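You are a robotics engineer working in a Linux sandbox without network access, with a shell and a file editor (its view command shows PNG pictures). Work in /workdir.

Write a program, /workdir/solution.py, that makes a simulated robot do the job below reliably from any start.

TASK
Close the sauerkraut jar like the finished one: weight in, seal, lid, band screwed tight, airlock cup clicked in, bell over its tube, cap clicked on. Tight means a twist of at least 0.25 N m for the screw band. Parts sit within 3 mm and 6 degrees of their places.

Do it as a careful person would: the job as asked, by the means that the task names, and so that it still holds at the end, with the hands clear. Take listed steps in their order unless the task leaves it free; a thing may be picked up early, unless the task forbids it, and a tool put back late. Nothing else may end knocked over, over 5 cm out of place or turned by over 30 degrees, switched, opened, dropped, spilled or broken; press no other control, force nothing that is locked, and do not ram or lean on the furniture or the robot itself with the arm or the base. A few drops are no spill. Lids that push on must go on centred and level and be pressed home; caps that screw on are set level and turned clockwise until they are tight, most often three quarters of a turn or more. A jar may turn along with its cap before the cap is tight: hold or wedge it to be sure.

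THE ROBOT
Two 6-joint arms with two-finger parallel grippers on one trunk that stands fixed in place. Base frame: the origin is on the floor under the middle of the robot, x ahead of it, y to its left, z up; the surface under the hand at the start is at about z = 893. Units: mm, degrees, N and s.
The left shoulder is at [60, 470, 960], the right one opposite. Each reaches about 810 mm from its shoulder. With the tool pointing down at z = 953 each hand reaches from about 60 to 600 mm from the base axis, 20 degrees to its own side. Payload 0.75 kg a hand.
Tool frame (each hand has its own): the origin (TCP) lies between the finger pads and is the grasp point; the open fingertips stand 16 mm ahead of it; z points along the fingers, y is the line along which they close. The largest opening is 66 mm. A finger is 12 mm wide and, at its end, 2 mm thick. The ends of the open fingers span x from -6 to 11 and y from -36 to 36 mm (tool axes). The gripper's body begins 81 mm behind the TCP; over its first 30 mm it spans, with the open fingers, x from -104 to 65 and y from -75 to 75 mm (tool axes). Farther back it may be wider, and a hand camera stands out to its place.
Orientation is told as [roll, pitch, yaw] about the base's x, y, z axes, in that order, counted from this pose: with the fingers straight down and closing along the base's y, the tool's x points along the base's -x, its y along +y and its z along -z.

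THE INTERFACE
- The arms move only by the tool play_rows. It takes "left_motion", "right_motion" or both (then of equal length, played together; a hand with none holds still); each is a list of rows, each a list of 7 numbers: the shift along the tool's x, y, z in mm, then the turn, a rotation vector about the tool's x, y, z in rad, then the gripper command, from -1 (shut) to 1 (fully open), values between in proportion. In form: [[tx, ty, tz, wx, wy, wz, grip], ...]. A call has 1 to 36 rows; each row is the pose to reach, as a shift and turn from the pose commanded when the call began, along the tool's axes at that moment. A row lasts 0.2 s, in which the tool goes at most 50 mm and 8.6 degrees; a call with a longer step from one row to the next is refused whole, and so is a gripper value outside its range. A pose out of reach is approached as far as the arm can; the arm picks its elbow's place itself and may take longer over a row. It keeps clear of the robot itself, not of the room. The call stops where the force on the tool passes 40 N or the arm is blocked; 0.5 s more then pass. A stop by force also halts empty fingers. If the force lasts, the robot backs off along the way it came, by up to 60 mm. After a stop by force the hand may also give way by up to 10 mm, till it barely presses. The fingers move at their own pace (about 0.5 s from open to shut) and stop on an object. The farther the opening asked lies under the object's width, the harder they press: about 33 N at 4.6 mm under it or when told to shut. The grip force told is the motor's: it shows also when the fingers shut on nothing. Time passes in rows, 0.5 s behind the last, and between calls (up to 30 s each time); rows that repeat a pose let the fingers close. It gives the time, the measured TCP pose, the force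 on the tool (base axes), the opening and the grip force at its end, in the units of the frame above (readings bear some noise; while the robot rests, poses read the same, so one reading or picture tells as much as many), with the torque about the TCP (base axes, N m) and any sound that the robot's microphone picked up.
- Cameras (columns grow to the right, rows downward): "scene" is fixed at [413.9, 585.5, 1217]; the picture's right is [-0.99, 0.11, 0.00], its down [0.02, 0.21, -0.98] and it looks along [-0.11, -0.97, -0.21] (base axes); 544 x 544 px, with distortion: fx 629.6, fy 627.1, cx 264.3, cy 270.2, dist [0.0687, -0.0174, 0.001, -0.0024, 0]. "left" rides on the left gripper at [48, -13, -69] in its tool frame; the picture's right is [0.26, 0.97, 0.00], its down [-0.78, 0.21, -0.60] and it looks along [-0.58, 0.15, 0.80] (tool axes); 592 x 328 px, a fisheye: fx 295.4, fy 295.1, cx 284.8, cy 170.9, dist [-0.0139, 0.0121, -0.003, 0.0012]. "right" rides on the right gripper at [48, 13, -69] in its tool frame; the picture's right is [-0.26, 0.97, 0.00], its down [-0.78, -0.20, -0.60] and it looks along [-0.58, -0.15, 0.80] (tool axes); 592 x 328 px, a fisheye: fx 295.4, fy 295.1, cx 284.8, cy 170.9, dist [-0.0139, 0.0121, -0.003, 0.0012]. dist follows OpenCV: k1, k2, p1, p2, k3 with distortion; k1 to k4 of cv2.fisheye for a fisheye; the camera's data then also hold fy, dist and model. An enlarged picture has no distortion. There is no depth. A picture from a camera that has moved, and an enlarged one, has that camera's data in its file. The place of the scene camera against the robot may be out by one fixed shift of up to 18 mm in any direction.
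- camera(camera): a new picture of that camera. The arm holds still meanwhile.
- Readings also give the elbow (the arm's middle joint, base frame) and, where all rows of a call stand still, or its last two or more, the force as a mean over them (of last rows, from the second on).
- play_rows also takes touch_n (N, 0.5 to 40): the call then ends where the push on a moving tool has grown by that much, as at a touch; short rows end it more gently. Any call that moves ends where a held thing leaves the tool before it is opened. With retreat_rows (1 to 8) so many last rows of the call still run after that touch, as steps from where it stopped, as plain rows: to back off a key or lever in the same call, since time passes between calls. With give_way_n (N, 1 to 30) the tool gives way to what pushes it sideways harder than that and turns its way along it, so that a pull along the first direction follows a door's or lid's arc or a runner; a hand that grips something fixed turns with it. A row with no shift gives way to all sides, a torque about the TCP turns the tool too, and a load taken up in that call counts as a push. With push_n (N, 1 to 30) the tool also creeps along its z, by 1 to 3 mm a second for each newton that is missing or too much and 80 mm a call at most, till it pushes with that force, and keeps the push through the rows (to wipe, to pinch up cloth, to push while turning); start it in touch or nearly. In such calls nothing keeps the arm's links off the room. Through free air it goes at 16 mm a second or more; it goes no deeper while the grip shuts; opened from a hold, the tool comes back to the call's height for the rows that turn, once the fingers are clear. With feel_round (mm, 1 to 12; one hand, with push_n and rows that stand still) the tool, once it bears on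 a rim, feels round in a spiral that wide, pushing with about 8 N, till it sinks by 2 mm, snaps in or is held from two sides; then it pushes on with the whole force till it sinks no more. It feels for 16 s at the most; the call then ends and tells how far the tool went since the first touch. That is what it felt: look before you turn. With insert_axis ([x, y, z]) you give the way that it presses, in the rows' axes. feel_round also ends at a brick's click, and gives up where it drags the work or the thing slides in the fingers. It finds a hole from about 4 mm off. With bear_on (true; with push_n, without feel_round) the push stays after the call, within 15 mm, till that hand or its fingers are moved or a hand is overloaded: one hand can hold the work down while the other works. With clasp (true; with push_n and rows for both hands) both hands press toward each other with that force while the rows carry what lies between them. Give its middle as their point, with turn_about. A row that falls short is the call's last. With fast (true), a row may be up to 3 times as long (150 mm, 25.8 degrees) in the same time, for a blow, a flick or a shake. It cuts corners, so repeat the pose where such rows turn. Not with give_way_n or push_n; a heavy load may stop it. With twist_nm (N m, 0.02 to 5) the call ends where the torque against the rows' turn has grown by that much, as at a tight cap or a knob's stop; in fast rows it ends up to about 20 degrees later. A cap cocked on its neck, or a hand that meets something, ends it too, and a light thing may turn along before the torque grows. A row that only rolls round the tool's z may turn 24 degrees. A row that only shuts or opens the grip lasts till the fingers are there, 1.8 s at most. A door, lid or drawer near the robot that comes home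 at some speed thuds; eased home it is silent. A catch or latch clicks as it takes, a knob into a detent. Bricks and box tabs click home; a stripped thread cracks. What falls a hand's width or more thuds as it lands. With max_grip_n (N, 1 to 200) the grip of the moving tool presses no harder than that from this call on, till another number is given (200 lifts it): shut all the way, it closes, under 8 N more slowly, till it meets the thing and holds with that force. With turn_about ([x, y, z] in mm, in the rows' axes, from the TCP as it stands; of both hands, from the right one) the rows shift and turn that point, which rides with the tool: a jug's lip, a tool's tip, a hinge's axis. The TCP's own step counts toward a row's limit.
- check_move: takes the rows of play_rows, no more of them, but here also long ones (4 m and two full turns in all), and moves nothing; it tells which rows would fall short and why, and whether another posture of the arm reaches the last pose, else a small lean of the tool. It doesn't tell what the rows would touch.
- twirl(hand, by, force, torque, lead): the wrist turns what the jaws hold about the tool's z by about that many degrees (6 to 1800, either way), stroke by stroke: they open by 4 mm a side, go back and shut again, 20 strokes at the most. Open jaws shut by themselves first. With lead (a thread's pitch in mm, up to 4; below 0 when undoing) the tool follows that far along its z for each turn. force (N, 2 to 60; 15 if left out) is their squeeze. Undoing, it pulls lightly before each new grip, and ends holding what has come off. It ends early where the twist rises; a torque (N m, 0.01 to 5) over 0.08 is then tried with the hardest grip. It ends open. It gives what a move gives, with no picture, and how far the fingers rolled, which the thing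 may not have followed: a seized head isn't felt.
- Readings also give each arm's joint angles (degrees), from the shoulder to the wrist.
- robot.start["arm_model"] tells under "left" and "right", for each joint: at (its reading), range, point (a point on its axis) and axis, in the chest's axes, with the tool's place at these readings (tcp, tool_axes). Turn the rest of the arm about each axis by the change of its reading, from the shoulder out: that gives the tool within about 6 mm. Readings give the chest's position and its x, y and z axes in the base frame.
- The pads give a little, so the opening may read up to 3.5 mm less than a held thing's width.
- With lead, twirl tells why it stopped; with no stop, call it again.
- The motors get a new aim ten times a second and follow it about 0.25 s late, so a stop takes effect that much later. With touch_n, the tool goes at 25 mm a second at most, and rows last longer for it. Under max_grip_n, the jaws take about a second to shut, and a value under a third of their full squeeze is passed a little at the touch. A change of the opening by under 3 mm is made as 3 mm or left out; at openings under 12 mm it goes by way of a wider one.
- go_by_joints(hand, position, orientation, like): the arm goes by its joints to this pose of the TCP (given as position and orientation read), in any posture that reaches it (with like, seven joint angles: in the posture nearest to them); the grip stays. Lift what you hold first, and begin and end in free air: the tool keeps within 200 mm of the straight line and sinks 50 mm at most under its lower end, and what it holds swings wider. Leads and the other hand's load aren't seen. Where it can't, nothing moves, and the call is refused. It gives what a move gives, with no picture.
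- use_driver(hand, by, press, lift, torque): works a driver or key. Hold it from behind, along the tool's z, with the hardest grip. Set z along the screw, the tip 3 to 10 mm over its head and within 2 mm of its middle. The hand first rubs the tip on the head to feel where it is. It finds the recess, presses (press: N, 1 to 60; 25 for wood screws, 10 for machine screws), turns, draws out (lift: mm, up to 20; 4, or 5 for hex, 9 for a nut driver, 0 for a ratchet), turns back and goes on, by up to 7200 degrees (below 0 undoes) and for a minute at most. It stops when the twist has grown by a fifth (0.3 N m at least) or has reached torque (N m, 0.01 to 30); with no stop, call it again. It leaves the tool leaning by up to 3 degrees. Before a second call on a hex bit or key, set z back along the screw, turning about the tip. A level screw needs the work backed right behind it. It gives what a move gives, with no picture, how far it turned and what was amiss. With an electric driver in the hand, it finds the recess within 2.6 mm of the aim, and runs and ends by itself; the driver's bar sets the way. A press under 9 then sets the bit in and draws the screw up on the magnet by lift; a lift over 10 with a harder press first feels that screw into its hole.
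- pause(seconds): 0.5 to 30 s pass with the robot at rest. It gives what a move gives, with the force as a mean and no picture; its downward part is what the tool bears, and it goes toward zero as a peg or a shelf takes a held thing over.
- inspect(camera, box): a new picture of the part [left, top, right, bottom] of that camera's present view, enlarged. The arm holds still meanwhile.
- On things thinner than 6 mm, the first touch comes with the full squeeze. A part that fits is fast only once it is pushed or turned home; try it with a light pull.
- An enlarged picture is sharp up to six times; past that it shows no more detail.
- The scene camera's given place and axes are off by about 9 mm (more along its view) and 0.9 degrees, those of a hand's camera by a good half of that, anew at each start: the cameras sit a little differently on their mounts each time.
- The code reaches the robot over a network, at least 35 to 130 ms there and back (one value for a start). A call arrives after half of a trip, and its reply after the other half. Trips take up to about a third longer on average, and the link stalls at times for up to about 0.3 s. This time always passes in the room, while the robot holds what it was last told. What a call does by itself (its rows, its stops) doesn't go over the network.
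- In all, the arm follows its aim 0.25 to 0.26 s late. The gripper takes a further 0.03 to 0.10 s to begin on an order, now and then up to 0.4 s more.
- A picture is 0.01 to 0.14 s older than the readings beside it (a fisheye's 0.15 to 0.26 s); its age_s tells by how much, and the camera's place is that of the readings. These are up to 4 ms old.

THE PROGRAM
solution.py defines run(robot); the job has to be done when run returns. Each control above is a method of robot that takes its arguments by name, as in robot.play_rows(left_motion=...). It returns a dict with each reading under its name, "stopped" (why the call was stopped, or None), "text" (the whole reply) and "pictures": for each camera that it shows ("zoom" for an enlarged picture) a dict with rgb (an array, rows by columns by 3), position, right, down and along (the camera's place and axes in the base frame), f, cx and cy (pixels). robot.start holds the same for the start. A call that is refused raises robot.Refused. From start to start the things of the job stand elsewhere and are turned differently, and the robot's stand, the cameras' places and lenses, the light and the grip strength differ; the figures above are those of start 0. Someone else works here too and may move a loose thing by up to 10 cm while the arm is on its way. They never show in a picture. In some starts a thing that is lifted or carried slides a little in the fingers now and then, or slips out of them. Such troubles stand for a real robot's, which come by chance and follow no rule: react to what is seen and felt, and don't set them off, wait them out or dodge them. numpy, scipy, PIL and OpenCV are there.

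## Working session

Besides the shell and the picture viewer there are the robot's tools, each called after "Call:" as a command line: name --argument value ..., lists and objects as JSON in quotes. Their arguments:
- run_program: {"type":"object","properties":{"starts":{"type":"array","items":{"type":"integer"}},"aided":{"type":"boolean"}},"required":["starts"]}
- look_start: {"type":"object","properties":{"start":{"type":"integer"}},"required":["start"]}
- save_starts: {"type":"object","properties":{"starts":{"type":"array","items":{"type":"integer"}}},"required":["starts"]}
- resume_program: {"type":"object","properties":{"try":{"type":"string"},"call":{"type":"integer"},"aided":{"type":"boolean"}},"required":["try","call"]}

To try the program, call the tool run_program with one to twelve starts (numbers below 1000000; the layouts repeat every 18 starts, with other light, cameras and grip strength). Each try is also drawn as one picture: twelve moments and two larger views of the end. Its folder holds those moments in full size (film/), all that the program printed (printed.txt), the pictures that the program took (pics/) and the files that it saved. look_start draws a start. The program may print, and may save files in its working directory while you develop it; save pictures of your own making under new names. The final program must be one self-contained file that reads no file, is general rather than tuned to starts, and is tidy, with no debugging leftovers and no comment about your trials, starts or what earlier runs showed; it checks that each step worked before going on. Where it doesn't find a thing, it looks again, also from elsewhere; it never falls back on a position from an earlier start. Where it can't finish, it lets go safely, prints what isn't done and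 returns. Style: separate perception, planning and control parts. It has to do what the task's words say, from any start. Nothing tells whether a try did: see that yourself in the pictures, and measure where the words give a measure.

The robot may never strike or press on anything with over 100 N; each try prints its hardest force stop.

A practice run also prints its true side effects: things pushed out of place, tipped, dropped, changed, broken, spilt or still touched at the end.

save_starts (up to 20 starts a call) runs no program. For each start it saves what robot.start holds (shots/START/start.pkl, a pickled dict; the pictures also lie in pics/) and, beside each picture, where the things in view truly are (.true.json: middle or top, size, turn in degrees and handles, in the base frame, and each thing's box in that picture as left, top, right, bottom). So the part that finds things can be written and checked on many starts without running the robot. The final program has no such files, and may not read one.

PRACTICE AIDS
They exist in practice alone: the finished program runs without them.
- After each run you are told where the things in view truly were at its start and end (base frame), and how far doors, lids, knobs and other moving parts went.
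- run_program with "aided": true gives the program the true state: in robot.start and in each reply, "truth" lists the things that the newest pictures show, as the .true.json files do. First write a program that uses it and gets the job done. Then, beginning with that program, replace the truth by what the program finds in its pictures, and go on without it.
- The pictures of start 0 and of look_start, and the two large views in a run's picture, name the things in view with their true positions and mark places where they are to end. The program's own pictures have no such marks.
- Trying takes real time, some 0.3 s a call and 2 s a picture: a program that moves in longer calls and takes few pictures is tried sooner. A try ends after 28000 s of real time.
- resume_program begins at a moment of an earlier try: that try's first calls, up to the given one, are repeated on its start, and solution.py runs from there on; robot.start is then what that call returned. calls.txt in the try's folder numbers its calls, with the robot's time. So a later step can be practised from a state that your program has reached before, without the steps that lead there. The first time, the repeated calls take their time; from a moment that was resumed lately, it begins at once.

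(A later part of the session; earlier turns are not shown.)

```bash
cd /workdir; cat src/f_task.py
```

```text
# ================================================================ the job

class Trouble(Exception):
    """A step did not go as planned."""


def trace(*words):
    pass


def show(view, fit, others, label):
    pass


def milestone(job, label):
    pass


class Hands:
    """The two arms at work on the scene: finding, taking and moving things."""
    TABLE = 893.0

    def __init__(self, robot):
        self.link = Link(robot)
        self.arms = [Arm(self.link, hand) for hand in ("left", "right")]
        self.scene = Scene([arm.camera for arm in self.arms], self.TABLE)
        self.space, self.bodies = Space(self.scene), self.scene.bodies
        self.last_seen = {}

    # ------------------------------------------------------------ getting about

    def check_move(self, arm, stopped):
        """Deal with a move that ended early."""
        if stopped and arm.load:
            arm.grip(arm.opening)
            if arm.width < 0.5 * arm.grasp.hold.width:
                self.lose(arm.held, arm.load.carried(arm.pose))
                arm.load = None
                arm.grip(FULL_OPENING, max_grip_n=200)
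                raise Trouble("the %s slipped out of the fingers" % arm.held)
        if stopped:
            raise Trouble("the %s arm was %s" % (arm.hand, stopped))

    def travel(self, arm, goal):
        route = plan_route(self.space, arm.kinematics, arm.angles, arm.kinematics.solve(goal)[0], arm.width, arm.load)
        if route is None:
            raise Trouble("there is no free way for the %s arm" % arm.hand)
        self.check_move(arm, arm.follow(route))

    def slide(self, arm, *goals, speed):
        self.check_move(arm, arm.slide(*goals, speed=speed))

    def park(self, arm):
        home = Pose(arm.kinematics.shoulder + (170, -70 * arm.side, 200), tool_axes(-20 * arm.side, 0))
        if arm.pose.gap(home)[0] > 30:
            self.travel(arm, home)

    def take_over(self, arm):
        """Clear the other arm out of this one's way."""
        for other in self.arms:
            if other is not arm:
                self.park(other)

    # ------------------------------------------------------------ finding things

    def survey(self):
        """Find all things, get to know the arms' errors on them, and map the rest of the table."""
        views = [view for arm in self.arms for view in self.tour(arm, measuring=True)]
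        views = [view.camera.locate(view) for view in views]
        for name in PATCHES:
            if name not in self.bodies and not self.examine(name, views) and name in (*SEATS, "jar"):
                self.search(name)
        self.space.set_map(map_table(views, Space.CELLS, Space.HEIGHTS, self.scene.table, list(self.bodies.values())))

    def tour(self, arm, measuring=False):
        """Wide views of the table from above."""
        self.take_over(arm)
        views = []
        for pose in survey_poses(arm):
            self.travel(arm, pose)
            views.append(arm.look_round())
            if measuring:
                self.calibrate_mount(arm, views[-1])
                for name in PATCHES:
                    if name != "cup":
                        self.sight(arm, name, [view.camera.locate(view) for view in views])
        return views

    def calibrate_mount(self, arm, view):
        """Find where the camera sits from the fingertips, if they stand out against what is behind them."""
        behind = view.read(view.likeness("table"), view.tool.apply([[(3, y, 26) for y in range(-20, 21, 5)]]))
        if arm.camera.mount_support < 0.8 and behind.mean() > 0.5:
            shots = []
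            for opening in (18.0, 42.0, FULL_OPENING):
                arm.grip(opening)
                tips = np.concatenate(both_fingers(box_points((-16, 16), (0, 14), (8, 16)), opening))
                shots.append((arm.look(arm.pose.apply(tips)), arm.width))
            mount, support = fit_mount(shots, arm.camera.nominal)
            trace("mount", arm.hand, mount.p - arm.camera.nominal.p, support)
            if support > max(0.45, arm.camera.mount_support):
                arm.camera.fitted, arm.camera.mount_support = mount, support

    def sight(self, arm, name, views):
        """Measure a standing thing that the last of these wide views shows."""
        scene, leeway = self.scene, self.scene.leeway(arm.camera)
        guesses = [self.bodies[name]] if name in self.bodies else [
            Body(SHAPES[name], (*place[:2], scene.table)) for place in scene.candidates(views, name, Space.CELLS)[:2]]
        for guess in guesses:
            if scene.in_sight(views[-1], name, guess) and (name not in ("stand", "finished jar") or name not in self.bodies):
                view = arm.look_at(guess, leeway)
                fit = scene.measure(view, name, guess, leeway + 5)
                trace("sight", arm.hand, name, fit.base, fit.support, fit.score, fit.seen, scene.on_table(view, fit))
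                if scene.on_table(view, fit):
                    scene.record(name, view, fit)
                    return

    def examine(self, name, views):
        """Look closely at the places where these wide views suggest a thing; True once it is found."""
        for place in self.scene.candidates(views, name, Space.CELLS)[:4]:
            for arm, pose in plan_overlooks(self.space, self.arms, place)[:2]:
                self.take_over(arm)
                self.travel(arm, pose)
                view = arm.look_at(Body(self.scene.shapes[name], (*place[:2], self.scene.table)), 35)
                fit = self.scene.identify(view, name, place)
                trace("examine", arm.hand, name, place, fit.base, fit.axis, fit.support, fit.score, fit.seen)
                if self.scene.on_table(view, fit):
                    self.scene.record(name, view, fit)
                    return True
        return False

    def lose(self, name, body):
        self.scene.forget(name)
        self.last_seen[name] = body.middle()

    def search(self, name):
        """Make sure that a thing's place is known: look round where it was last, then over the whole table."""
        if name in self.bodies:
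            return
        if name in self.last_seen:
            views = []
            for arm, pose in plan_overlooks(self.space, self.arms, np.r_[self.last_seen[name][:2], self.scene.table + 20])[:2]:
                self.take_over(arm)
                self.travel(arm, pose)
                views.append(arm.look_round())
            if self.examine(name, views):
                return
        if not self.examine(name, [view for arm in self.arms for view in self.tour(arm)]):
            raise Trouble("the %s is nowhere to be seen" % name)

    def aim(self, arm, name, spread=3.0, before=None):
        """Where a thing lies as this arm sees it now; before is where it saw it from near by."""
        known = self.bodies[name]
        guess = (before or known).upper_part()
        for margin in (spread, 30):
            view = arm.look_at(guess, margin)
            fit = self.scene.measure(view, name, guess, margin)
            trace("aim", name, fit.pivot() - guess.pivot(), "tilt", angle_between(fit.axis, guess.axis),
                  "sup", fit.support, fit.score, fit.seen, np.sqrt(np.diag(fit.cov)[:3]))
            if fit.good(0.45 if margin < 30 else 0.55) and abs(fit.pivot()[2] - guess.pivot()[2]) < 8:
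                self.scene.record(name, view, fit)
                if np.linalg.norm(self.bodies[name].pivot() - known.pivot()) > 15:
                    raise Trouble("the %s has been moved" % name)
                return self.scene.local(before or self.bodies[name], view, fit)
        if presence(view, guess, self.scene.hiders(view, name, guess)) < 0.5:
            self.lose(name, known)
            raise Trouble("the %s is not where it was" % name)
        return before or known

    def check_load(self, arm):
        """Measure how the part sits in the fingers; returns it as it stands in the room."""
        view = arm.look_at(arm.load.carried(arm.pose), 6)
        guess, others = arm.load.carried(view.tool), [view.fingers]
        doubt = Doubt((3, 0.7, 3), (2, 6, 2), view.tool.R)
        fit = best_fit(view, guess, doubt, others, thorough=arm.held == "cup")
        if not fit.good():
            doubt = Doubt((8, 1, 8), (3, 15, 3), view.tool.R)
            turned = (guess.carried(Pose().turned(spin(view.tool.R[:, 1], by), view.tool.apply(PAD))) for by in (0, -15, 15))
            fit = max((best_fit(view, guess, doubt, others, acquire(view, start, others, 12)[1]) for start in turned),
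                      key=lambda entry: entry.score)
        show(view, fit, others, "held " + arm.held)
        trace("load", arm.held, view.tool.R.T @ (fit.middle() - guess.middle()), "turned", angle_between(fit.axis, guess.axis),
              "sup", fit.support, fit.score, fit.seen, np.sqrt(np.diag(fit.cov)[:3]), np.degrees(np.sqrt(np.diag(fit.cov)[3:])), "w", arm.width)
        if fit.good():
            arm.load = fit.carried(view.tool.inverse())
        self.check_move(arm, arm.width < 0.5 * arm.grasp.hold.width and "empty")
        return arm.load.carried(arm.pose)

    # ------------------------------------------------------------ taking and putting down

    def pick(self, name, grasp):
        arm, hold = grasp.arm, grasp.hold
        self.take_over(arm)
        arm.grip(FULL_OPENING, max_grip_n=200)
        self.travel(arm, stand_off(grasp.pose(self.bodies[name])))
        body = self.aim(arm, name, 8)
        arm.opening = max(hold.opening, CLOSE_OPENING)
        self.slide(arm, stand_off(grasp.pose(body), CLOSE_OFF), speed=12)
        body = self.aim(arm, name)
        pose = grasp.pose(body)
        arm.grip(hold.opening)
        arm.settle(stand_off(pose, CLOSE_OFF), tolerance=1.0)
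        self.slide(arm, pose, speed=5)
        miss = arm.settle(pose)
        arm.grip(0, max_grip_n=hold.squeeze)
        trace("grip", miss, arm.width, arm.reading("finger_force"))
        if miss > 4 or not hold.width - 5.5 < arm.width < hold.width + 3:
            self.let_go(arm, hold.opening)
            raise Trouble("the fingers did not get hold of the %s" % name)
        arm.load, arm.held, arm.grasp, arm.origin = body.carried(arm.pose.inverse()), name, grasp, arm.pose
        self.scene.forget(name)
        self.slide(arm, arm.pose.shifted(20 * UP), speed=8)
        self.check_load(arm)

    def let_go(self, arm, opening):
        """Open the fingers a little, draw back, and open them fully."""
        pose, arm.load = arm.pose, None
        arm.grip(min(opening, FULL_OPENING), max_grip_n=200)
        self.slide(arm, stand_off(pose), speed=8)
        arm.grip(FULL_OPENING)

    def put_down(self, arm, pose):
        """Lay the load on the table, with the tool near this pose."""
        def laid():
            held = arm.load.carried(pose)
            level_pose = pose.turned(shortest_turn(held.axis, held.axis * (1, 1, 0) if held.lies() else UP), held.middle())
            return level_pose.shifted((self.scene.table + 0.5 - arm.load.carried(level_pose).hull(24)[:, 2].min()) * UP)

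        self.travel(arm, laid().shifted(20 * UP))
        self.check_load(arm)
        self.slide(arm, laid(), speed=5)
        arm.settle(laid(), arm.load.middle(), tolerance=1.0)
        self.bodies[arm.held] = arm.load.carried(laid())
        self.let_go(arm, arm.grasp.hold.opening)


class Job(Hands):
    """The steps of closing the jar."""
    TRIES = 7
    TIGHT, PITCH = 0.35, 3.5
    RELEASE = 8.0

    def __init__(self, robot):
        super().__init__(robot)
        self.snaps, self.screwed = {}, 0.0

    def steps(self):
        return [("survey of the table", self.survey), ("weight in", self.put_on, "weight"),
                ("seal on", self.put_on, "seal"), ("seal down", self.press_level, "seal"),
                ("lid on", self.put_on, "lid"), ("lid down", self.press_level, "lid"),
                ("band on", self.put_on, "band"), ("band screwed tight", self.screw_band),
                ("cup in", self.put_on, "cup"), ("cup clicked in", self.press_home, "cup"),
                ("bell over the tube", self.put_on, "bell"),
                ("cap on", self.put_on, "cap"), ("cap clicked on", self.press_home, "cap")]

    def run(self, first=0, last=99):
        """Do the steps in turn; returns the names of those that are not done."""
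        steps = self.steps()
        for k, step in list(enumerate(steps))[first:last]:
            if not self.persist(*step):
                return [title for title, *_ in steps[k:]]
            milestone(self, k + 1)
        return []

    def persist(self, title, step, *arguments):
        for _ in range(self.TRIES):
            try:
                step(*arguments)
                return True
            except Trouble as trouble:
                print("%s: %s" % (title, trouble))
        return False

    def clear_away(self):
        """Put down whatever is held and take both hands out of the way."""
        for arm in sorted(self.arms, key=lambda arm: arm.load is None):
            if arm.load:
                self.persist("putting down", lambda: arm.load and self.put_down(arm, arm.origin))
            self.persist("parking", lambda: self.park(arm))

    # ------------------------------------------------------------ setting parts on

    def put_on(self, name):
        self.search("jar")
        arm = next((arm for arm in self.arms if arm.load), None) or self.fetch(name)
        self.snaps[name] = self.link.snaps
        self.check_seat(arm, name, self.set_on(arm, name))

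    def press_level(self, name):
        """Push a snug part down if it has not dropped into its seat by itself."""
        if self.scene.fitted[name] > SEATS[name] + 1.5:
            self.press(name, 20)
        if self.scene.fitted[name] > SEATS[name] + 2.5:
            raise Trouble("the %s does not go down" % name)

    def fetch(self, name):
        """Get a part into a hand that can set it on the jar; an awkwardly placed one is shifted first."""
        self.search(name)
        grasps = plan_grasps(self.space, self.arms, name, True)
        if not grasps or grasps[0][0] > 32:
            for cost, grasp, pose in plan_stagings(self.space, self.arms, name)[:1]:
                trace("staging", name, cost, grasps[:1] and grasps[0][0], grasp.arm.hand, angle_between(pose.R[:, 2], -UP), pose.p)
                if not grasps or cost + 6 < grasps[0][0]:
                    self.pick(name, grasp)
                    self.put_down(grasp.arm, pose)
                    self.aim(grasp.arm, name, 8)
                    grasps = plan_grasps(self.space, self.arms, name, True)
        if not grasps:
            raise Trouble("there is no way to take the %s" % name)
        cost, grasp = grasps[0]
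        trace("grasp", name, cost, grasp.arm.hand, angle_between(grasp.relative.R[:, 2], -UP))
        self.pick(name, grasp)
        return grasp.arm

    def set_on(self, arm, name):
        """Lower the held part onto the jar and let it go there; returns the jar as the arm saw it last."""
        settings = plan_settings(self.space, arm.kinematics, arm.load, arm.pose.R, arm.width)
        if not settings:
            self.put_down(arm, arm.origin)
            raise Trouble("the %s can't be brought to the jar in this grip" % name)
        axes, jar = settings[0][1], self.bodies["jar"]
        self.take_over(arm)
        self.travel(arm, plan_lookout(self.space, arm, axes))
        jar = self.aim(arm, "jar", 8)
        self.travel(arm, load_pose(arm.load, axes, jar.point(jar.height + 20)))
        self.check_load(arm)
        self.slide(arm, load_pose(arm.load, axes, jar.point(jar.height + 7)), speed=6)
        jar = self.aim(arm, "jar", before=jar)
        self.check_load(arm)
        arm.settle(load_pose(arm.load, axes, jar.point(jar.height + 4)), arm.load.base, tolerance=0.5)
        height = release_height(jar, arm.load, axes, arm.width + self.RELEASE, RESTS[name])
        goal = load_pose(arm.load, axes, jar.point(height))
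        self.slide(arm, goal, speed=3)
        arm.settle(goal, arm.load.base, tolerance=0.8 if name == "bell" else 1.5, tries=3)
        offset = self.check_load(arm).base - jar.point(height)
        trace("lowered", name, height, offset)
        if offset[2] > 3.5:
            self.slide(arm, load_pose(arm.load, axes, jar.point(jar.height + 28)), speed=6)
            raise Trouble("the %s caught on the rim" % name)
        self.let_go(arm, arm.width + self.RELEASE)
        return jar

    def check_seat(self, arm, name, jar):
        """See that a part lies in its place on the jar."""
        guess = Body(SUNK_BELL if name == "bell" else SHAPES[name], jar.point(self.scene.fitted.get(name, RESTS[name])))
        view = arm.look_at(guess, 8)
        fit = self.scene.measure(view, name, guess, 3)
        if not fit.good():
            fit = self.scene.measure(view, name, guess, 15)
        offset = fit.base - jar.point(SEATS[name])
        trace("seat", name, offset, angle_between(fit.axis, UP), fit.support, fit.score, fit.seen)
        self.scene.add_to_jar(name, SEATS[name] + max(offset[2], 0) if name in ("seal", "lid") and fit.good() else RESTS[name])

    # ------------------------------------------------------------ screwing

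    def screw_band(self):
        """One hand holds the jar by its neck while the other turns the band."""
        self.search("jar")
        plans = plan_screwing(self.space, self.arms)
        if not plans:
            raise Trouble("there is no place to screw the band on")
        cost, turner, holder, there, (axes, axes_there, height) = plans[0]
        trace("screwing", cost, turner.hand, there.base - self.bodies["jar"].base, angle_between(axes[:, 2], -UP), height)
        self.take_over(holder)
        self.travel(holder, stand_off(holding_pose(self.bodies["jar"], axes)))
        jar = self.aim(holder, "jar", 8)
        try:
            self.take_neck(holder, holding_pose(jar, axes))
            if height:
                self.carry_jar(holder, jar, holding_pose(there, axes_there), height)
            tool = holder.pose
            with self.space.supposing(holder=cylinder(tool.p, 110, 90, 300, -tool.R[:, 2])):
                self.travel(turner, turning_pose(turner.kinematics, self.bodies["jar"], RESTS["band"] + 35))
            self.turn_band(turner)
        finally:
            self.let_go(holder, FULL_OPENING)
        self.scene.add_to_jar("band", SEATS["band"])

    def take_neck(self, arm, pose):
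        self.slide(arm, pose, speed=8)
        arm.settle(pose, PAD, tolerance=1.0)
        arm.grip(0, max_grip_n=NECK_HOLD.squeeze)
        trace("neck", arm.width, arm.reading("finger_force"))
        if abs(arm.width - NECK_HOLD.width + 1) > 3.5:
            raise Trouble("the fingers did not get hold of the jar")

    def carry_jar(self, arm, jar, goal, height):
        """Carry the held jar low over the table, let it stand by itself, and take it again."""
        start = arm.pose
        carried = jar.carried(start.inverse())
        self.lose("jar", jar)
        first, last = carry_poses(start, goal, height)
        self.slide(arm, first, speed=6)
        arm.settle(first, PAD, tolerance=2.0)
        self.slide(arm, last, speed=12)
        self.slide(arm, goal, speed=4)
        arm.settle(goal, PAD, tolerance=1.0)
        self.bodies["jar"] = Body(jar.shapes, (*carried.carried(arm.pose).base[:2], self.scene.table))
        arm.grip(FULL_OPENING)
        self.take_neck(arm, holding_pose(self.bodies["jar"], goal.R))

    def turn_band(self, arm):
        """From above the band: take it and turn it, stroke by stroke, till it is tight."""
        jar = self.aim(arm, "jar", 10)
        self.slide(arm, turning_pose(arm.kinematics, jar, RESTS["band"] + 22), speed=8)
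        jar = self.aim(arm, "jar")
        pose, axis = turning_pose(arm.kinematics, jar, RESTS["band"]), np.array([0, 0, 16.0])
        arm.settle(pose.shifted(20 * UP), axis, tolerance=0.5)
        try:
            self.slide(arm, pose, speed=5)
            if arm.settle(pose, axis) > 4:
                raise Trouble("the fingers did not get down round the band")
            self.tighten(arm)
        finally:
            arm.grip(FULL_OPENING, max_grip_n=200)
            arm.slide(arm.pose.shifted(35 * UP), speed=8)
            self.park(arm)

    def tighten(self, arm):
        """Turn till the twist holds against a second, slow try."""
        turned, stroke, resisted = 0.0, 0.0, False
        arm.grip(0, max_grip_n=30)
        while turned < 1100:
            if stroke > 2 * ROLL_LIMIT - 24:
                arm.grip(FULL_OPENING, max_grip_n=200)
                arm.roll(-stroke, 20)
                arm.grip(0, max_grip_n=30)
                stroke = 0.0
            if abs(arm.width - STANDING_HOLDS["band"].width + 1.5) > 3:
                raise Trouble("the fingers did not get hold of the band")
            before = arm.angles[5]
            stopped = arm.roll(*((24, 2) if resisted else (min(2 * ROLL_LIMIT - stroke, 160), 6)), self.PITCH, twist_nm=self.TIGHT)
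            gained = (before - arm.angles[5]) * arm.side
            turned, stroke = turned + gained, stroke + gained
            trace("turned", turned, gained, stopped, arm.width, arm.reading("wrist_torque"), arm.pose.p)
            if stopped and resisted and gained < 10:
                return
            resisted = bool(stopped)
        raise Trouble("the band does not get tight")

    # ------------------------------------------------------------ pressing

    def press_home(self, name):
        """Press a part on the jar, harder and harder till it snaps home."""
        if self.link.snaps == self.snaps[name]:
            self.press(name, 36)
        if self.link.snaps == self.snaps[name]:
            raise Trouble("the %s did not click" % name)
        self.scene.add_to_jar(name, SEATS[name])

    def press(self, name, limit):
        """Press on a part with the fingertips, with up to this force (N), or till it snaps."""
        self.search("jar")
        plans = plan_pressing(self.space, self.arms)
        if not plans:
            raise Trouble("there is no way to press on the %s" % name)
        (_, arm, axes), jar, (height, opening) = plans[0], self.bodies["jar"], PRESSES[name]
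        trace("pressing", arm.hand, angle_between(axes[:, 2], -UP))
        tip, snaps = lowest_tip(axes), self.link.snaps
        self.take_over(arm)
        self.travel(arm, pressing_pose(axes, jar.point(jar.height + 22)))
        jar = self.aim(arm, "jar", 8)
        self.slide(arm, pressing_pose(axes, jar.point(jar.height + 5)), speed=8)
        jar = self.aim(arm, "jar", before=jar)
        over, touch = (pressing_pose(axes, jar.point(z)) for z in (jar.height + 5, self.scene.fitted[name] + height))
        arm.grip(opening, max_grip_n=200)
        arm.settle(over, tip, tolerance=0.5)
        self.slide(arm, touch, speed=3)
        arm.settle(touch, tip, tolerance=1.0, tries=2)
        rest, stopped = arm.command, None
        for force in range(4, limit + 1, 4):
            stopped = arm.bear(rest, -force * UP, tip)
            drift = arm.pose.apply(tip) - touch.apply(tip)
            trace("press", name, force, drift, arm.reading("contact_force"), stopped)
            if stopped or self.link.snaps > snaps or np.hypot(*drift[:2]) > 8:
                break
        if not stopped:
            arm.bear(rest, 0 * UP, tip)
        self.slide(arm, over.shifted(18 * UP), speed=6)
        arm.grip(FULL_OPENING)
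        self.check_seat(arm, name, jar)


def run(robot):
    job = Job(robot)
    undone = job.run()
    job.clear_away()
    print("Not done: " + ", ".join(undone) if undone else "The jar is closed.")
```

```bash
cd /workdir; cat lib/exp.py lib/rec.py lib/truth.py; cat dg.py; cat t_plan.py
```

```text
import prog
from truth import *
from rec import Rec
import os,traceback,time
def overlay(view,b,others=(),label=''):
    im=view.rgb[...,::-1].copy(); o=Outline(view,b,others)
    if len(o.points):
        off,tr=find_edges(view,o,3)
        for p,bd,f,t in zip(o.pixels,o.border,off,tr):
            c=((0,255,0) if bd else (255,255,0)) if abs(f)<1.5 and t>0.2 else (255,0,255)
            cv2.circle(im,(int(p[0]*16),int(p[1]*16)),24,c,-1,cv2.LINE_AA,4)
    cv2.putText(im,label,(4,30),0,1,(0,0,0),5);cv2.putText(im,label,(4,30),0,1,(255,255,255),2); return im
def hook(R):
    prog.trace=R.p; os.makedirs('ov',exist_ok=True)
    def show(view,b,others,label):
        n=len(R.log)-1+R.base
        cv2.imwrite('ov/%03d_%s.jpg'%(n,label.replace(' ','_')),overlay(view,b,others,'%d %s %.2f'%(n,label,b.support)),[1,80])
    prog.show=show
    def milestone(J,k):
        checkpoint(R,J,k); truths(R,J)
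    prog.milestone=milestone
def truths(R,J,final=False):
    R.p('TIME',J.arms[0].reply['time_s'],J.arms[1].reply['time_s'],'wall',time.time()-R.t0,'cpu',time.process_time(),'table',J.scene.table)
    if 'sauerkraut jar' not in R.truth: return
    for m,t in R.truth.items():
        n=NAMES.get(m)
        if n in J.bodies and (R.first or n=='jar'):
            b=J.bodies[n]; R.p('  ERR',n,(b.point(t['size'][2]/2)-t['centre']),b.axis,'tilt',t['tilt'])
    R.first=False
    tr(R,*(list(J.scene.fitted)[-1:] if not final else J.scene.fitted))
def checkpoint(R,J,tag):
    J.link.robot=None
    pickle.dump((J,len(R.log)-1+R.base,R.truth),open(f'ck_{tag}.pkl','wb'))
    J.link.robot=R
    R.p('CHECKPOINT',tag,len(R.log)-1+R.base)
def restore(robot,path):
    R=Rec(robot); J,R.base,R.truth=pickle.load(open('/workdir/runs/'+path,'rb')); hook(R); R.first=False
    J.link.robot=R
    for a in J.arms:
        old=a.pose; a.send([a.command]); g=old.gap(a.pose); R.p('restore gap',a.hand,g)
        if g[0]>4 or g[1]>2: a.command=a.kinematics.pose(a.angles-a.camera.offsets+a.slack.lead(np.zeros(6)))
    return R,J
def tr(R,*names):
    inv={v:k for k,v in NAMES.items()}; j=R.truth['sauerkraut jar']
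    for n in names:
        t=R.truth.get(inv[n])
        if t: R.p('  TRUE',n,np.array(t['centre'][:2])-(j['centre'][:2] if n!='jar' else 0.),'z',np.array(t['foot_top_z'])-893,'tilt',t['tilt'],'yaw',t['yaw'])
def odd(r): return [l for l in r['text'].split('\n') if not l.startswith(('left','right','chest','time_s'))]
def main(robot,ck=None,first=0,last=99):
    if ck: R,J=restore(robot,ck)
    else: R=Rec(robot); hook(R); J=Job(R)
    prog.print=lambda *a:R.p('PRINT',*a)
    try:
        undone=J.run(first,last); J.clear_away(); R.p('UNDONE',undone); print('undone',undone); truths(R,J,True)
    except Exception:
        R.p(traceback.format_exc()); print(traceback.format_exc()[-600:])
    R.save()
import pickle,time,numpy as np,cv2
class Rec:
    """dev wrapper: logs calls"""
    def __init__(s,robot):
        s.r=robot; s.start=robot.start; s.Refused=robot.Refused; s.log=[('start',{},robot.start)]; s.truth={}; s.base=0; s.f=open('out.txt','w'); s.note(robot.start); s.t0=time.time(); s.first=True
    def note(s,r):
        for t in r.get('truth',[]) or []: s.truth[t['name']]=t
    def __getattr__(s,name):
        if name.startswith('__'): raise AttributeError(name)
        def f(**kw):
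            t=time.time(); r=getattr(s.r,name)(**kw); r['wall']=(t,time.time()); s.note(r)
            q=dict(r)
            if q.get('pictures'): q['pictures']={k:{**p,'rgb':None,'jpg':cv2.imencode('.jpg',np.asarray(p['rgb'],np.uint8),[1,97,cv2.IMWRITE_JPEG_SAMPLING_FACTOR,cv2.IMWRITE_JPEG_SAMPLING_FACTOR_444])[1]} for k,p in q['pictures'].items()}
            s.log.append((name,kw,q))
            o=[l for l in r['text'].split('\n') if l.startswith(('heard',))]
            if o or r['stopped']: s.p('EVENT',name,o,r['stopped'])
            return r
        return f
    def p(s,*a):
        print(f'[{len(s.log)-1+s.base}]',*[np.round(x,2) if isinstance(x,(np.ndarray,float,np.floating)) else x for x in a],file=s.f,flush=True)
    def save(s): pickle.dump(s.log,open('log.pkl','wb'))
np.set_printoptions(suppress=True,linewidth=170)
from prog import *
import json,glob,pickle
NAMES={"pickle weight":'weight',"jar seal":'seal',"airlock lid":'lid',"screw band":'band',"airlock cup":'cup',"airlock bell":'bell',"dust cap":'cap',"sauerkraut jar":'jar',"airlock stand":'stand',"finished kraut jar":'finished jar'}
def true_body(t):
    n=NAMES[t['name']]; ax=UP
    if t['tilt']>45: ax=level(t['yaw']+(-90 if t.get('flip') else 90))
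    return Body(SHAPES[n],np.array(t['centre'])-ax*t['size'][2]/2,ax)
def layout(s):
    T={}
    for f in glob.glob(f'/workdir/shots/{s%18}/pics/*.true.json'):
        for t in json.load(open(f))['things']: T[t['name']]=t
    T['airlock cup']['flip']=s%18 in(0,2,4,5,7,10,11,17)
    st=T['airlock stand']; R=spin(UP,st['yaw']-180); c=np.array(st['centre'])*(1,1,0)
    def add(n,d,size,top): T[n]=dict(name=n,centre=list(c+R@np.array([*d,930.])),size=size,yaw=st['yaw'],foot_top_z=[893,893+top],tilt=0)
    for n in list(T):
        if 'waffle' in n: del T[n]
    if 'batter jug' not in T: add('batter jug',(102,-269),[112,145,1],100)
    return T
def true_filled(T):
    st=T['airlock stand']; R=spin(UP,st['yaw']-180); c=np.array([*st['centre'][:2],893.]); g=Space.CELLS
    P=np.stack(np.broadcast_arrays(g[...,:1],g[...,1:],893+Space.HEIGHTS),-1)
    r=np.linalg.norm(g-(c+R@(102,-269,0))[:2],axis=2)
    return (Space.HEIGHTS<np.where(r<62,150-r*.7,0)[...,None])|Blocks(Pose(c+R@(-62,-340,0),R@spin(UP,90)),WAFFLE_IRON).contains(P)
def true_job(s):
    class Rb: start=pickle.load(open(f'/workdir/shots/{s%18}/start.pkl','rb'))
    J=Job(Rb); T=layout(s); J.bodies.update({NAMES[n]:true_body(t) for n,t in T.items() if n in NAMES}); J.space.set_map(true_filled(T)); return J
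"""digest of runs: dg.py NNN [starts]"""
import sys,glob,re
for d in sorted(glob.glob('/workdir/runs/'+sys.argv[1]+'_*'),key=lambda d:int(d.split('start')[1])):
    if sys.argv[2:] and d.split('start')[1] not in sys.argv[2:]: continue
    try: L=open(d+'/out.txt').read().split('\n')
    except OSError: continue
    print('=====',d.split('/')[-1]); end=False; o=[]
    for l in L:
        l=re.sub(r' +',' ',l).replace('[ ','[').replace(' ]',']').replace('the commanded pose is now the measured one','')
        if 'UNDONE' in l: end=True
        if end:
            if 'TRUE' in l: o.append(re.sub(r'.*TRUE ','',l).split(' yaw')[0].replace('.',''))
            elif 'UNDONE' in l or 'TIME' in l: print(l[:150])
            continue
        m=re.search(r'sup ([\d.]+)',l)
        show=bool(re.search('PRINT|Error|File|staging|screwing|examine.*(?<!cup)XXX',l)) or ('EVENT' in l and 'snap' not in l and 'torque grew' not in l)
        if m and float(m.group(1))<0.45 and not (' aim jar' in l and ' 0.0 0 ' in l): show=True
        if ' load ' in l or ' aim ' in l:
            v=[float(x) for x in re.search(r'\[([^\]]*)\]',l[l.index(' '):]).group(1).split()]; t=float(re.search(r'(?:turned|tilt) ([\d.]+)',l).group(1))
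            if max(map(abs,v))>(2.5 if ' load ' in l else 4) or t>5: show=True
        if ' grip ' in l and float(l.split()[2])>2: show=True
        if ' seat ' in l:
            v=[float(x) for x in re.search(r'\[([^\]]*)\]',l[l.index(' '):]).group(1).split()]; w=l.split(']')[-1].split()
            if max(abs(v[0]),abs(v[1]))>2.2 or float(w[0])>4 or float(w[1])<.55: show=True
        if ' mount ' in l and float(l.split()[-1])<.7: show=True
        if show: print(l[:170])
    print(' | '.join(o))
import sys,time; sys.path.insert(0,'lib')
from truth import *
def d(c,g,b):
    p=g.pose(b); return '%s%.0f/l%.0f%s'%(g.arm.hand[0].upper(),c,angle_between(p.R[:,2],-UP),'' if p.R[2,0]<.01 else 'f')
for s in map(int,sys.argv[1:]):
    J=true_job(s); sp=J.space; out=[]; t=time.time()
    for n in SEATS:
        b=J.bodies[n]; G=plan_grasps(sp,J.arms,n,True); o=n+':'+(d(*G[0],b) if G else '-')
        if not G or G[0][0]>32:
            Q=plan_stagings(sp,J.arms,n); o+='[%s]'%(d(*Q[0][:2],b)+' w%.0f'%Q[0][1].hold.width if Q else 'NONE')
        out.append(o); J.scene.add_to_jar(n,RESTS[n])
        if n=='band':
            P=plan_screwing(sp,J.arms)
            if P: c,tu,ho,there,(a,a2,h)=P[0]; out.append('SCREW:%s%.0f mv%.0f l%.0f h%.0f'%(tu.hand[0].upper(),c,np.linalg.norm(there.base-J.bodies['jar'].base),angle_between(a[:,2],-UP),h)); J.bodies['jar']=there
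            else: out.append('SCREW:NONE')
        if n=='cup': P=plan_pressing(sp,J.arms); out.append('press l%.0f'%angle_between(P[0][2][:,2],-UP) if P else 'press NONE')
    print(s,*out,'%.0fs'%(time.time()-t),flush=True)
```

```bash
cd /workdir; ls runs | tail -30; python3 dg.py 031
```

```text
018_start3
019_start3
020_start3
021_start3
022_start0
022_start15
022_start17
022_start2
022_start6
022_start7
023_start1
024_start1
025_start1
026_start1
027_start1
028_start1
029_start1
030_start1
031_start0
031_start10
031_start3
031_start5
031_start8
031_start9
032_start10
033_start10
034_start10
035_start10
036_start10
037_start10
===== 031_start0
[9] mount left [1.9 1.14 0.3] 0.66
[55] mount right [-1.6 -6. 1.16] 0.66
[248] screwing 49.9 right [-53.29 -5.85 0.45] 72.0 14.0
[308] staging cup 70.8 [] right 28.58 [517.97 -197.07 918.54]
[323] grip 2.57 32.3 18.3
[349] grip 2.1 32.3 18.5
[464] load cap [-1.81 0.23 -0.52] turned 7.13 sup 0.48 0.42 159 [0.69 0.43 0.23] [0.28 0.3] w 39.4
[465] PRINT cap on: the cap caught on the rim
[508] UNDONE []
[508] TIME 468.1 768.3 wall 915.11 cpu 84.22 table 893.21
weight [0 1] z [90 116] tilt 0 | seal [0 0] z [118 127] tilt 0 | lid [-1 1] z [122 144] tilt 0 | band [0 0] z [113 132] tilt 0 | cup [-1 1] z [130 195] tilt 0 | bell [-1 0] z [153 184] tilt 0 | cap [-1 1] z [185 197] tilt 0
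===== 031_start3
[107] aim jar [-1.33 2.8 2.06] tilt 0.4 sup 0.03 0.06 205 [0.87 0.29 1.31]
[108] aim jar [30.44 -40.08 -14.] tilt 0.14 sup 0.15 0.34 77 [1.93 0.5 2.14]
[108] PRINT weight in: the jar is not where it was
[123] PRINT weight in: the weight can't be brought to the jar in this grip
[177] load seal [4.37 -0.01 -0.39] turned 13.06 sup 0.77 0.85 173 [0.12 0.17 0.15] [0.14 0.14] w 7.0
[213] seat seal [-0.69 -0.06 2.64] 5.08 1.0 0.99 244
[213] PRINT seal down: the seal does not go down
[217] aim jar [-2.09 1.59 3.15] tilt 0.99 sup 0.37 0.45 254 [0.07 0.06 0.13]
[328] screwing 42.31 left [-74.58 67.42 0.39] 90.0 14.0
[377] staging cup 10.94 [] left 25.22 [340.55 197.16 920.11]
[397] grip 2.7 8.5 20.7
[428] aim jar [-1.73 -0.5 0.66] tilt 2.27 sup 0.43 0.4 227 [0.05 0.06 0.35]
[429] aim jar [-1.66 -0.53 0.62] tilt 1.53 sup 0.41 0.41 118 [0.13 0.15 0.78]
[429] PRINT cup in: the jar is not where it was
[469] PRINT cup in: the jar is nowhere to be seen
[516] PRINT cup in: the jar is nowhere to be seen
[561] PRINT cup in: the jar is nowhere to be seen
[602] PRINT cup in: the jar is nowhere to be seen
[644] load cup [-3.66 0.73 14.21] turned 16.55 sup 0.78 0.43 184 [0.06 0.1 0.24] [0.24 0.17] w 32.2
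[646] aim jar [-0.11 0.23 0.45] tilt 0.11 sup 0.43 0.3 196 [0.08 0.05 0.43]
[647] PRINT cup in: the jar is not where it was
[688] load cup [-1.43 0.12 6.58] turned 1.99 sup 0.83 0.44 215 [0.06 0.03 0.25] [0.21 0.1] w 32.2
[700] EVENT play_rows ['heard: thud'] None
[703] seat cup [-0.33 0.42 13.38] 1.37 0.35 0.27 248
[707] aim jar [-0.16 -0.05 -0.19] tilt 0.52 sup 0.43 0.43 261 [0.11 0.11 0.16]
[728] seat cup [-9.3 6.98 -3.09] 1.3 0.29 0.22 175
[728] PRINT cup clicked in: the cup did not click
[754] seat cup [-7.09 5.98 -12.16] 1.6 0.32 0.24 163
[754] PRINT cup clicked in: the cup did not click
[780] seat cup [-7.62 5.82 -4.24] 1.52 0.28 0.22 178
[780] PRINT cup clicked in: the cup did not click
[806] seat cup [-8.59 6.06 -2.45] 1.27 0.29 0.2 181
[806] PRINT cup clicked in: the cup did not click
[810] aim jar [-0.25 -0.06 0.65] tilt 0.49 sup 0.43 0.43 265 [0.12 0.11 0.16]
[833] seat cup [-8.05 6.3 -4.41] 1.2 0.33 0.22 177
[833] PRINT cup clicked in: the cup did not click
[858] seat cup [-9.6 6.48 -1.16] 0.73 0.27 0.22 183
[858] PRINT cup clicked in: the cup did not click
[883] seat cup [-8.91 6.14 -1.07] 1.01 0.3 0.22 179
[883] PRINT cup clicked in: the cup did not click
[884] UNDONE ['cup clicked in', 'bell over the tube', 'cap on', 'cap clicked on']
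[884] TIME 1546.6 1216.0 wall 1672.33 cpu 179.06 table 891.68
weight [-1 -1] z [90 116] tilt 0 | seal [0 1] z [118 127] tilt 0 | lid [0 0] z [122 144] tilt 0 | band [0 0] z [113 132] tilt 0 | cup [101 -259] z [-6 41] tilt 90
===== 031_start5
[129] aim seal [0.06 -0.73 0.94] tilt 0.09 sup 0.01 0.01 228 [1.16 3.63 3.16]
[130] aim seal [-19.21 -12.92 17.86] tilt 0.09 sup 0.03 0.02 85 [1.91 15.97 9.61]
[130] PRINT seal on: the seal is not where it was
[258] screwing 35.08 left [-75.85 68.44 -0.06] 90.0 14.0
[313] staging cup 18.09 [] left 39.22 [348.82 -3.73 919.65]
[336] aim cup [6.58 2.48 -0.94] tilt 1.14 sup 0.94 0.67 137 [0.33 0.13 0.19]
[360] aim jar [0.08 -0.24 -0.16] tilt 0.34 sup 0.41 0.39 224 [0.06 0.06 0.25]
[361] aim jar [-0.06 -0.14 -0.35] tilt 0.59 sup 0.43 0.4 120 [0.13 0.16 0.62]
[456] load cap [-4.03 0.01 4.12] turned 8.96 sup 0.68 0.63 151 [0.36 0.45 0.14] [0.23 0.2] w 39.5
[481] seat cap [-2.9 -1.92 0.73] 0.64 0.92 0.91 166
[482] UNDONE []
[482] TIME 787.9 755.1 wall 862.42 cpu 90.56 table 893.62
weight [-2 0] z [90 116] tilt 0 | seal [0 0] z [118 127] tilt 0 | lid [1 0] z [122 144] tilt 0 | band [0 0] z [113 132] tilt 0 | cup [1 0] z [130 195] tilt 0 | bell [0 1] z [153 184] tilt 0 | cap [1 0] z [185 197] tilt 0
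===== 031_start8
[154] PRINT seal on: the seal caught on the rim
[258] screwing 34.09 left [-57.62 8.13 -0.15] 90.0 14.0
[314] staging cup 16.02 36.28 left 25.22 [451.62 216.33 918.23]
[456] load cap [-1.21 0.2 -0.41] turned 13.75 sup 0.56 0.45 165 [0.56 0.3 0.19] [0.21 0.22] w 39.0
[457] PRINT cap on: the cap caught on the rim
[461] load cap [1.82 -0.62 -1.79] turned 8.2 sup 0.82 0.82 148 [0.18 0.25 0.15] [0.18 0.5] w 39.0
[472] PRINT cap on: the cap caught on the rim
[489] load cap [-0.16 0.03 -0.07] turned 5.15 sup 0.43 0.53 161 [0.25 0.34 0.11] [0.21 0.39] w 39.0
[490] PRINT cap on: the cap caught on the rim
[504] load cap [-1.11 0.46 0.46] turned 17.47 sup 0.53 0.66 154 [0.13 0.23 0.1] [0.25 0.34] w 39.0
[505] PRINT cap on: the cap caught on the rim
[519] PRINT cap on: the cap caught on the rim
[534] PRINT cap on: the cap caught on the rim
[552] PRINT cap on: the cap caught on the rim
[552] PRINT putting down: there is no free way for the left arm
[552] PRINT putting down: there is no free way for the left arm
[552] PRINT putting down: there is no free way for the left arm
[552] PRINT putting down: there is no free way for the left arm
[552] PRINT putting down: there is no free way for the left arm
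[552] PRINT putting down: there is no free way for the left arm
[552] PRINT putting down: there is no free way for the left arm
[553] UNDONE ['cap on', 'cap clicked on']
[553] TIME 816.4 476.9 wall 1000.68 cpu 96.05 table 891.24
weight [0 2] z [90 116] tilt 0 | seal [0 0] z [118 127] tilt 0 | lid [0 -1] z [122 144] tilt 0 | band [0 0] z [113 132] tilt 0 | cup [0 -1] z [130 195] tilt 0 | bell [0 0] z [153 184] tilt 0
===== 031_start9
[110] aim jar [-0.03 0.51 0.43] tilt 0.2 sup 0.41 0.7 211 [0.11 0.04 0.18]
[188] aim lid [2.02 0.46 -1.52] tilt 0.67 sup 0.02 0.02 170 [1.23 1.07 2.39]
[189] aim lid [2.82 -2.15 2.82] tilt 0.08 sup 0.01 0.01 111 [3.49 2.96 6.06]
[189] PRINT lid on: the lid is not where it was
[320] screwing 35.54 left [-53.65 10.93 0.62] 90.0 14.0
[401] aim jar [-0.62 -1.76 -0.26] tilt 0.29 sup 0.34 0.59 146 [0.1 0.16 0.33]
[402] aim jar [-0.52 -1.85 0.08] tilt 0.04 sup 0.36 0.54 94 [0.2 0.32 0.69]
[402] PRINT cup in: the jar is not where it was
[451] aim jar [-0.96 -2.28 0.67] tilt 0.44 sup 0.18 0.57 116 [0.12 0.2 0.34]
[452] aim jar [-0.93 -2.31 0.68] tilt 0.25 sup 0.27 0.49 87 [0.2 0.31 0.71]
[452] PRINT cup in: the jar is not where it was
[501] aim jar [-0.94 -1.81 0.32] tilt 0.48 sup 0.21 0.59 126 [0.11 0.18 0.32]
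[502] aim jar [-0.95 -2. 0.63] tilt 0.24 sup 0.26 0.51 93 [0.2 0.29 0.65]
[502] PRINT cup in: the jar is not where it was
[551] aim jar [-1.16 -2.11 0.7] tilt 0.45 sup 0.17 0.57 114 [0.13 0.21 0.35]
[552] aim jar [-1.06 -2.03 0.7] tilt 0.22 sup 0.29 0.54 87 [0.2 0.29 0.66]
[552] PRINT cup in: the jar is not where it was
[601] aim jar [-0.98 -1.71 0.38] tilt 0.52 sup 0.19 0.55 122 [0.12 0.18 0.35]
[602] aim jar [-0.8 -1.78 0.92] tilt 0.21 sup 0.33 0.55 95 [0.19 0.28 0.66]
[602] PRINT cup in: the jar is not where it was
[651] aim jar [-1.46 -3.32 0.09] tilt 0.45 sup 0.2 0.56 124 [0.12 0.19 0.34]
[652] aim jar [-1.43 -3.32 0.45] tilt 0.22 sup 0.34 0.54 99 [0.18 0.28 0.66]
[652] PRINT cup in: the jar is not where it was
[701] aim jar [-1.23 -1.99 0.05] tilt 0.62 sup 0.19 0.58 115 [0.12 0.21 0.34]
[702] aim jar [-1.03 -2.15 0.5] tilt 0.29 sup 0.25 0.52 86 [0.2 0.29 0.66]
[702] PRINT cup in: the jar is not where it was
[715] UNDONE ['cup in', 'cup clicked in', 'bell over the tube', 'cap on', 'cap clicked on']
[715] TIME 1485.5 1444.1 wall 1580.15 cpu 145.49 table 892.52
weight [1 -2] z [90 116] tilt 0 | seal [-1 0] z [118 127] tilt 0 | lid [0 -1] z [122 144] tilt 0 | band [0 0] z [113 132] tilt 0
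===== 031_start10
[142] load seal [-0.18 1.3 -1.14] turned 5.04 sup 0.84 0.89 130 [0.08 0.25 0.13] [0.19 0.23] w 8.7
[197] grip 2.54 21.0 18.4
[258] seat band [5.48 5.35 -7.69] 1.17 0.27 0.29 147
[258] screwing 32.17 left [-43.46 21.09 0.11] 90.0 14.0
[260] aim jar [4.53 -0.6 14.19] tilt 0.43 sup 0.04 0.17 177 [0.58 0.32 0.51]
[261] aim jar [3.63 -0.61 12.88] tilt 0.57 sup 0.09 0.22 103 [1.03 0.57 0.93]
[261] PRINT band screwed tight: the jar is not where it was
[271] screwing 33.93 left [-64.46 28.07 0.21] 90.0 14.0
[275] aim jar [-3.33 0.1 -2.88] tilt 0.34 sup 0.19 0.11 196 [0.35 0.14 0.33]
[276] aim jar [10.58 -6.57 18.43] tilt 0.19 sup 0.05 0.18 102 [1.87 0.66 1.57]
[276] PRINT band screwed tight: the jar is not where it was
[286] screwing 33.54 left [-58.87 28.66 -0.04] 90.0 14.0
[290] aim jar [6.5 -3.48 9.55] tilt 0.91 sup 0.13 0.12 179 [0.61 0.27 0.55]
[291] aim jar [0.49 0.88 -2.49] tilt 0.35 sup 0.29 0.15 115 [0.72 0.29 0.6]
[291] PRINT band screwed tight: the jar is not where it was
[298] screwing 33.23 left [-53.45 30.68 0.02] 90.0 14.0
[302] aim jar [3.18 -10.89 1.77] tilt 0.72 sup 0.13 0.11 190 [0.59 0.27 0.51]
[303] aim jar [16.13 -1.87 13.83] tilt 0.04 sup 0.23 0.12 101 [1.37 0.69 1.17]
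[303] PRINT band screwed tight: the jar is not where it was
[348] PRINT band screwed tight: the jar is nowhere to be seen
[394] PRINT band screwed tight: the jar is nowhere to be seen
[440] PRINT band screwed tight: the jar is nowhere to be seen
[441] UNDONE ['band screwed tight', 'cup in', 'cup clicked in', 'bell over the tube', 'cap on', 'cap clicked on']
[441] TIME 840.4 829.4 wall 765.13 cpu 107.06 table 892.77
weight [0 1] z [90 116] tilt 0 | seal [0 0] z [118 127] tilt 0 | lid [1 0] z [122 144] tilt 0 | band [-5 2] z [106 156] tilt 26
```

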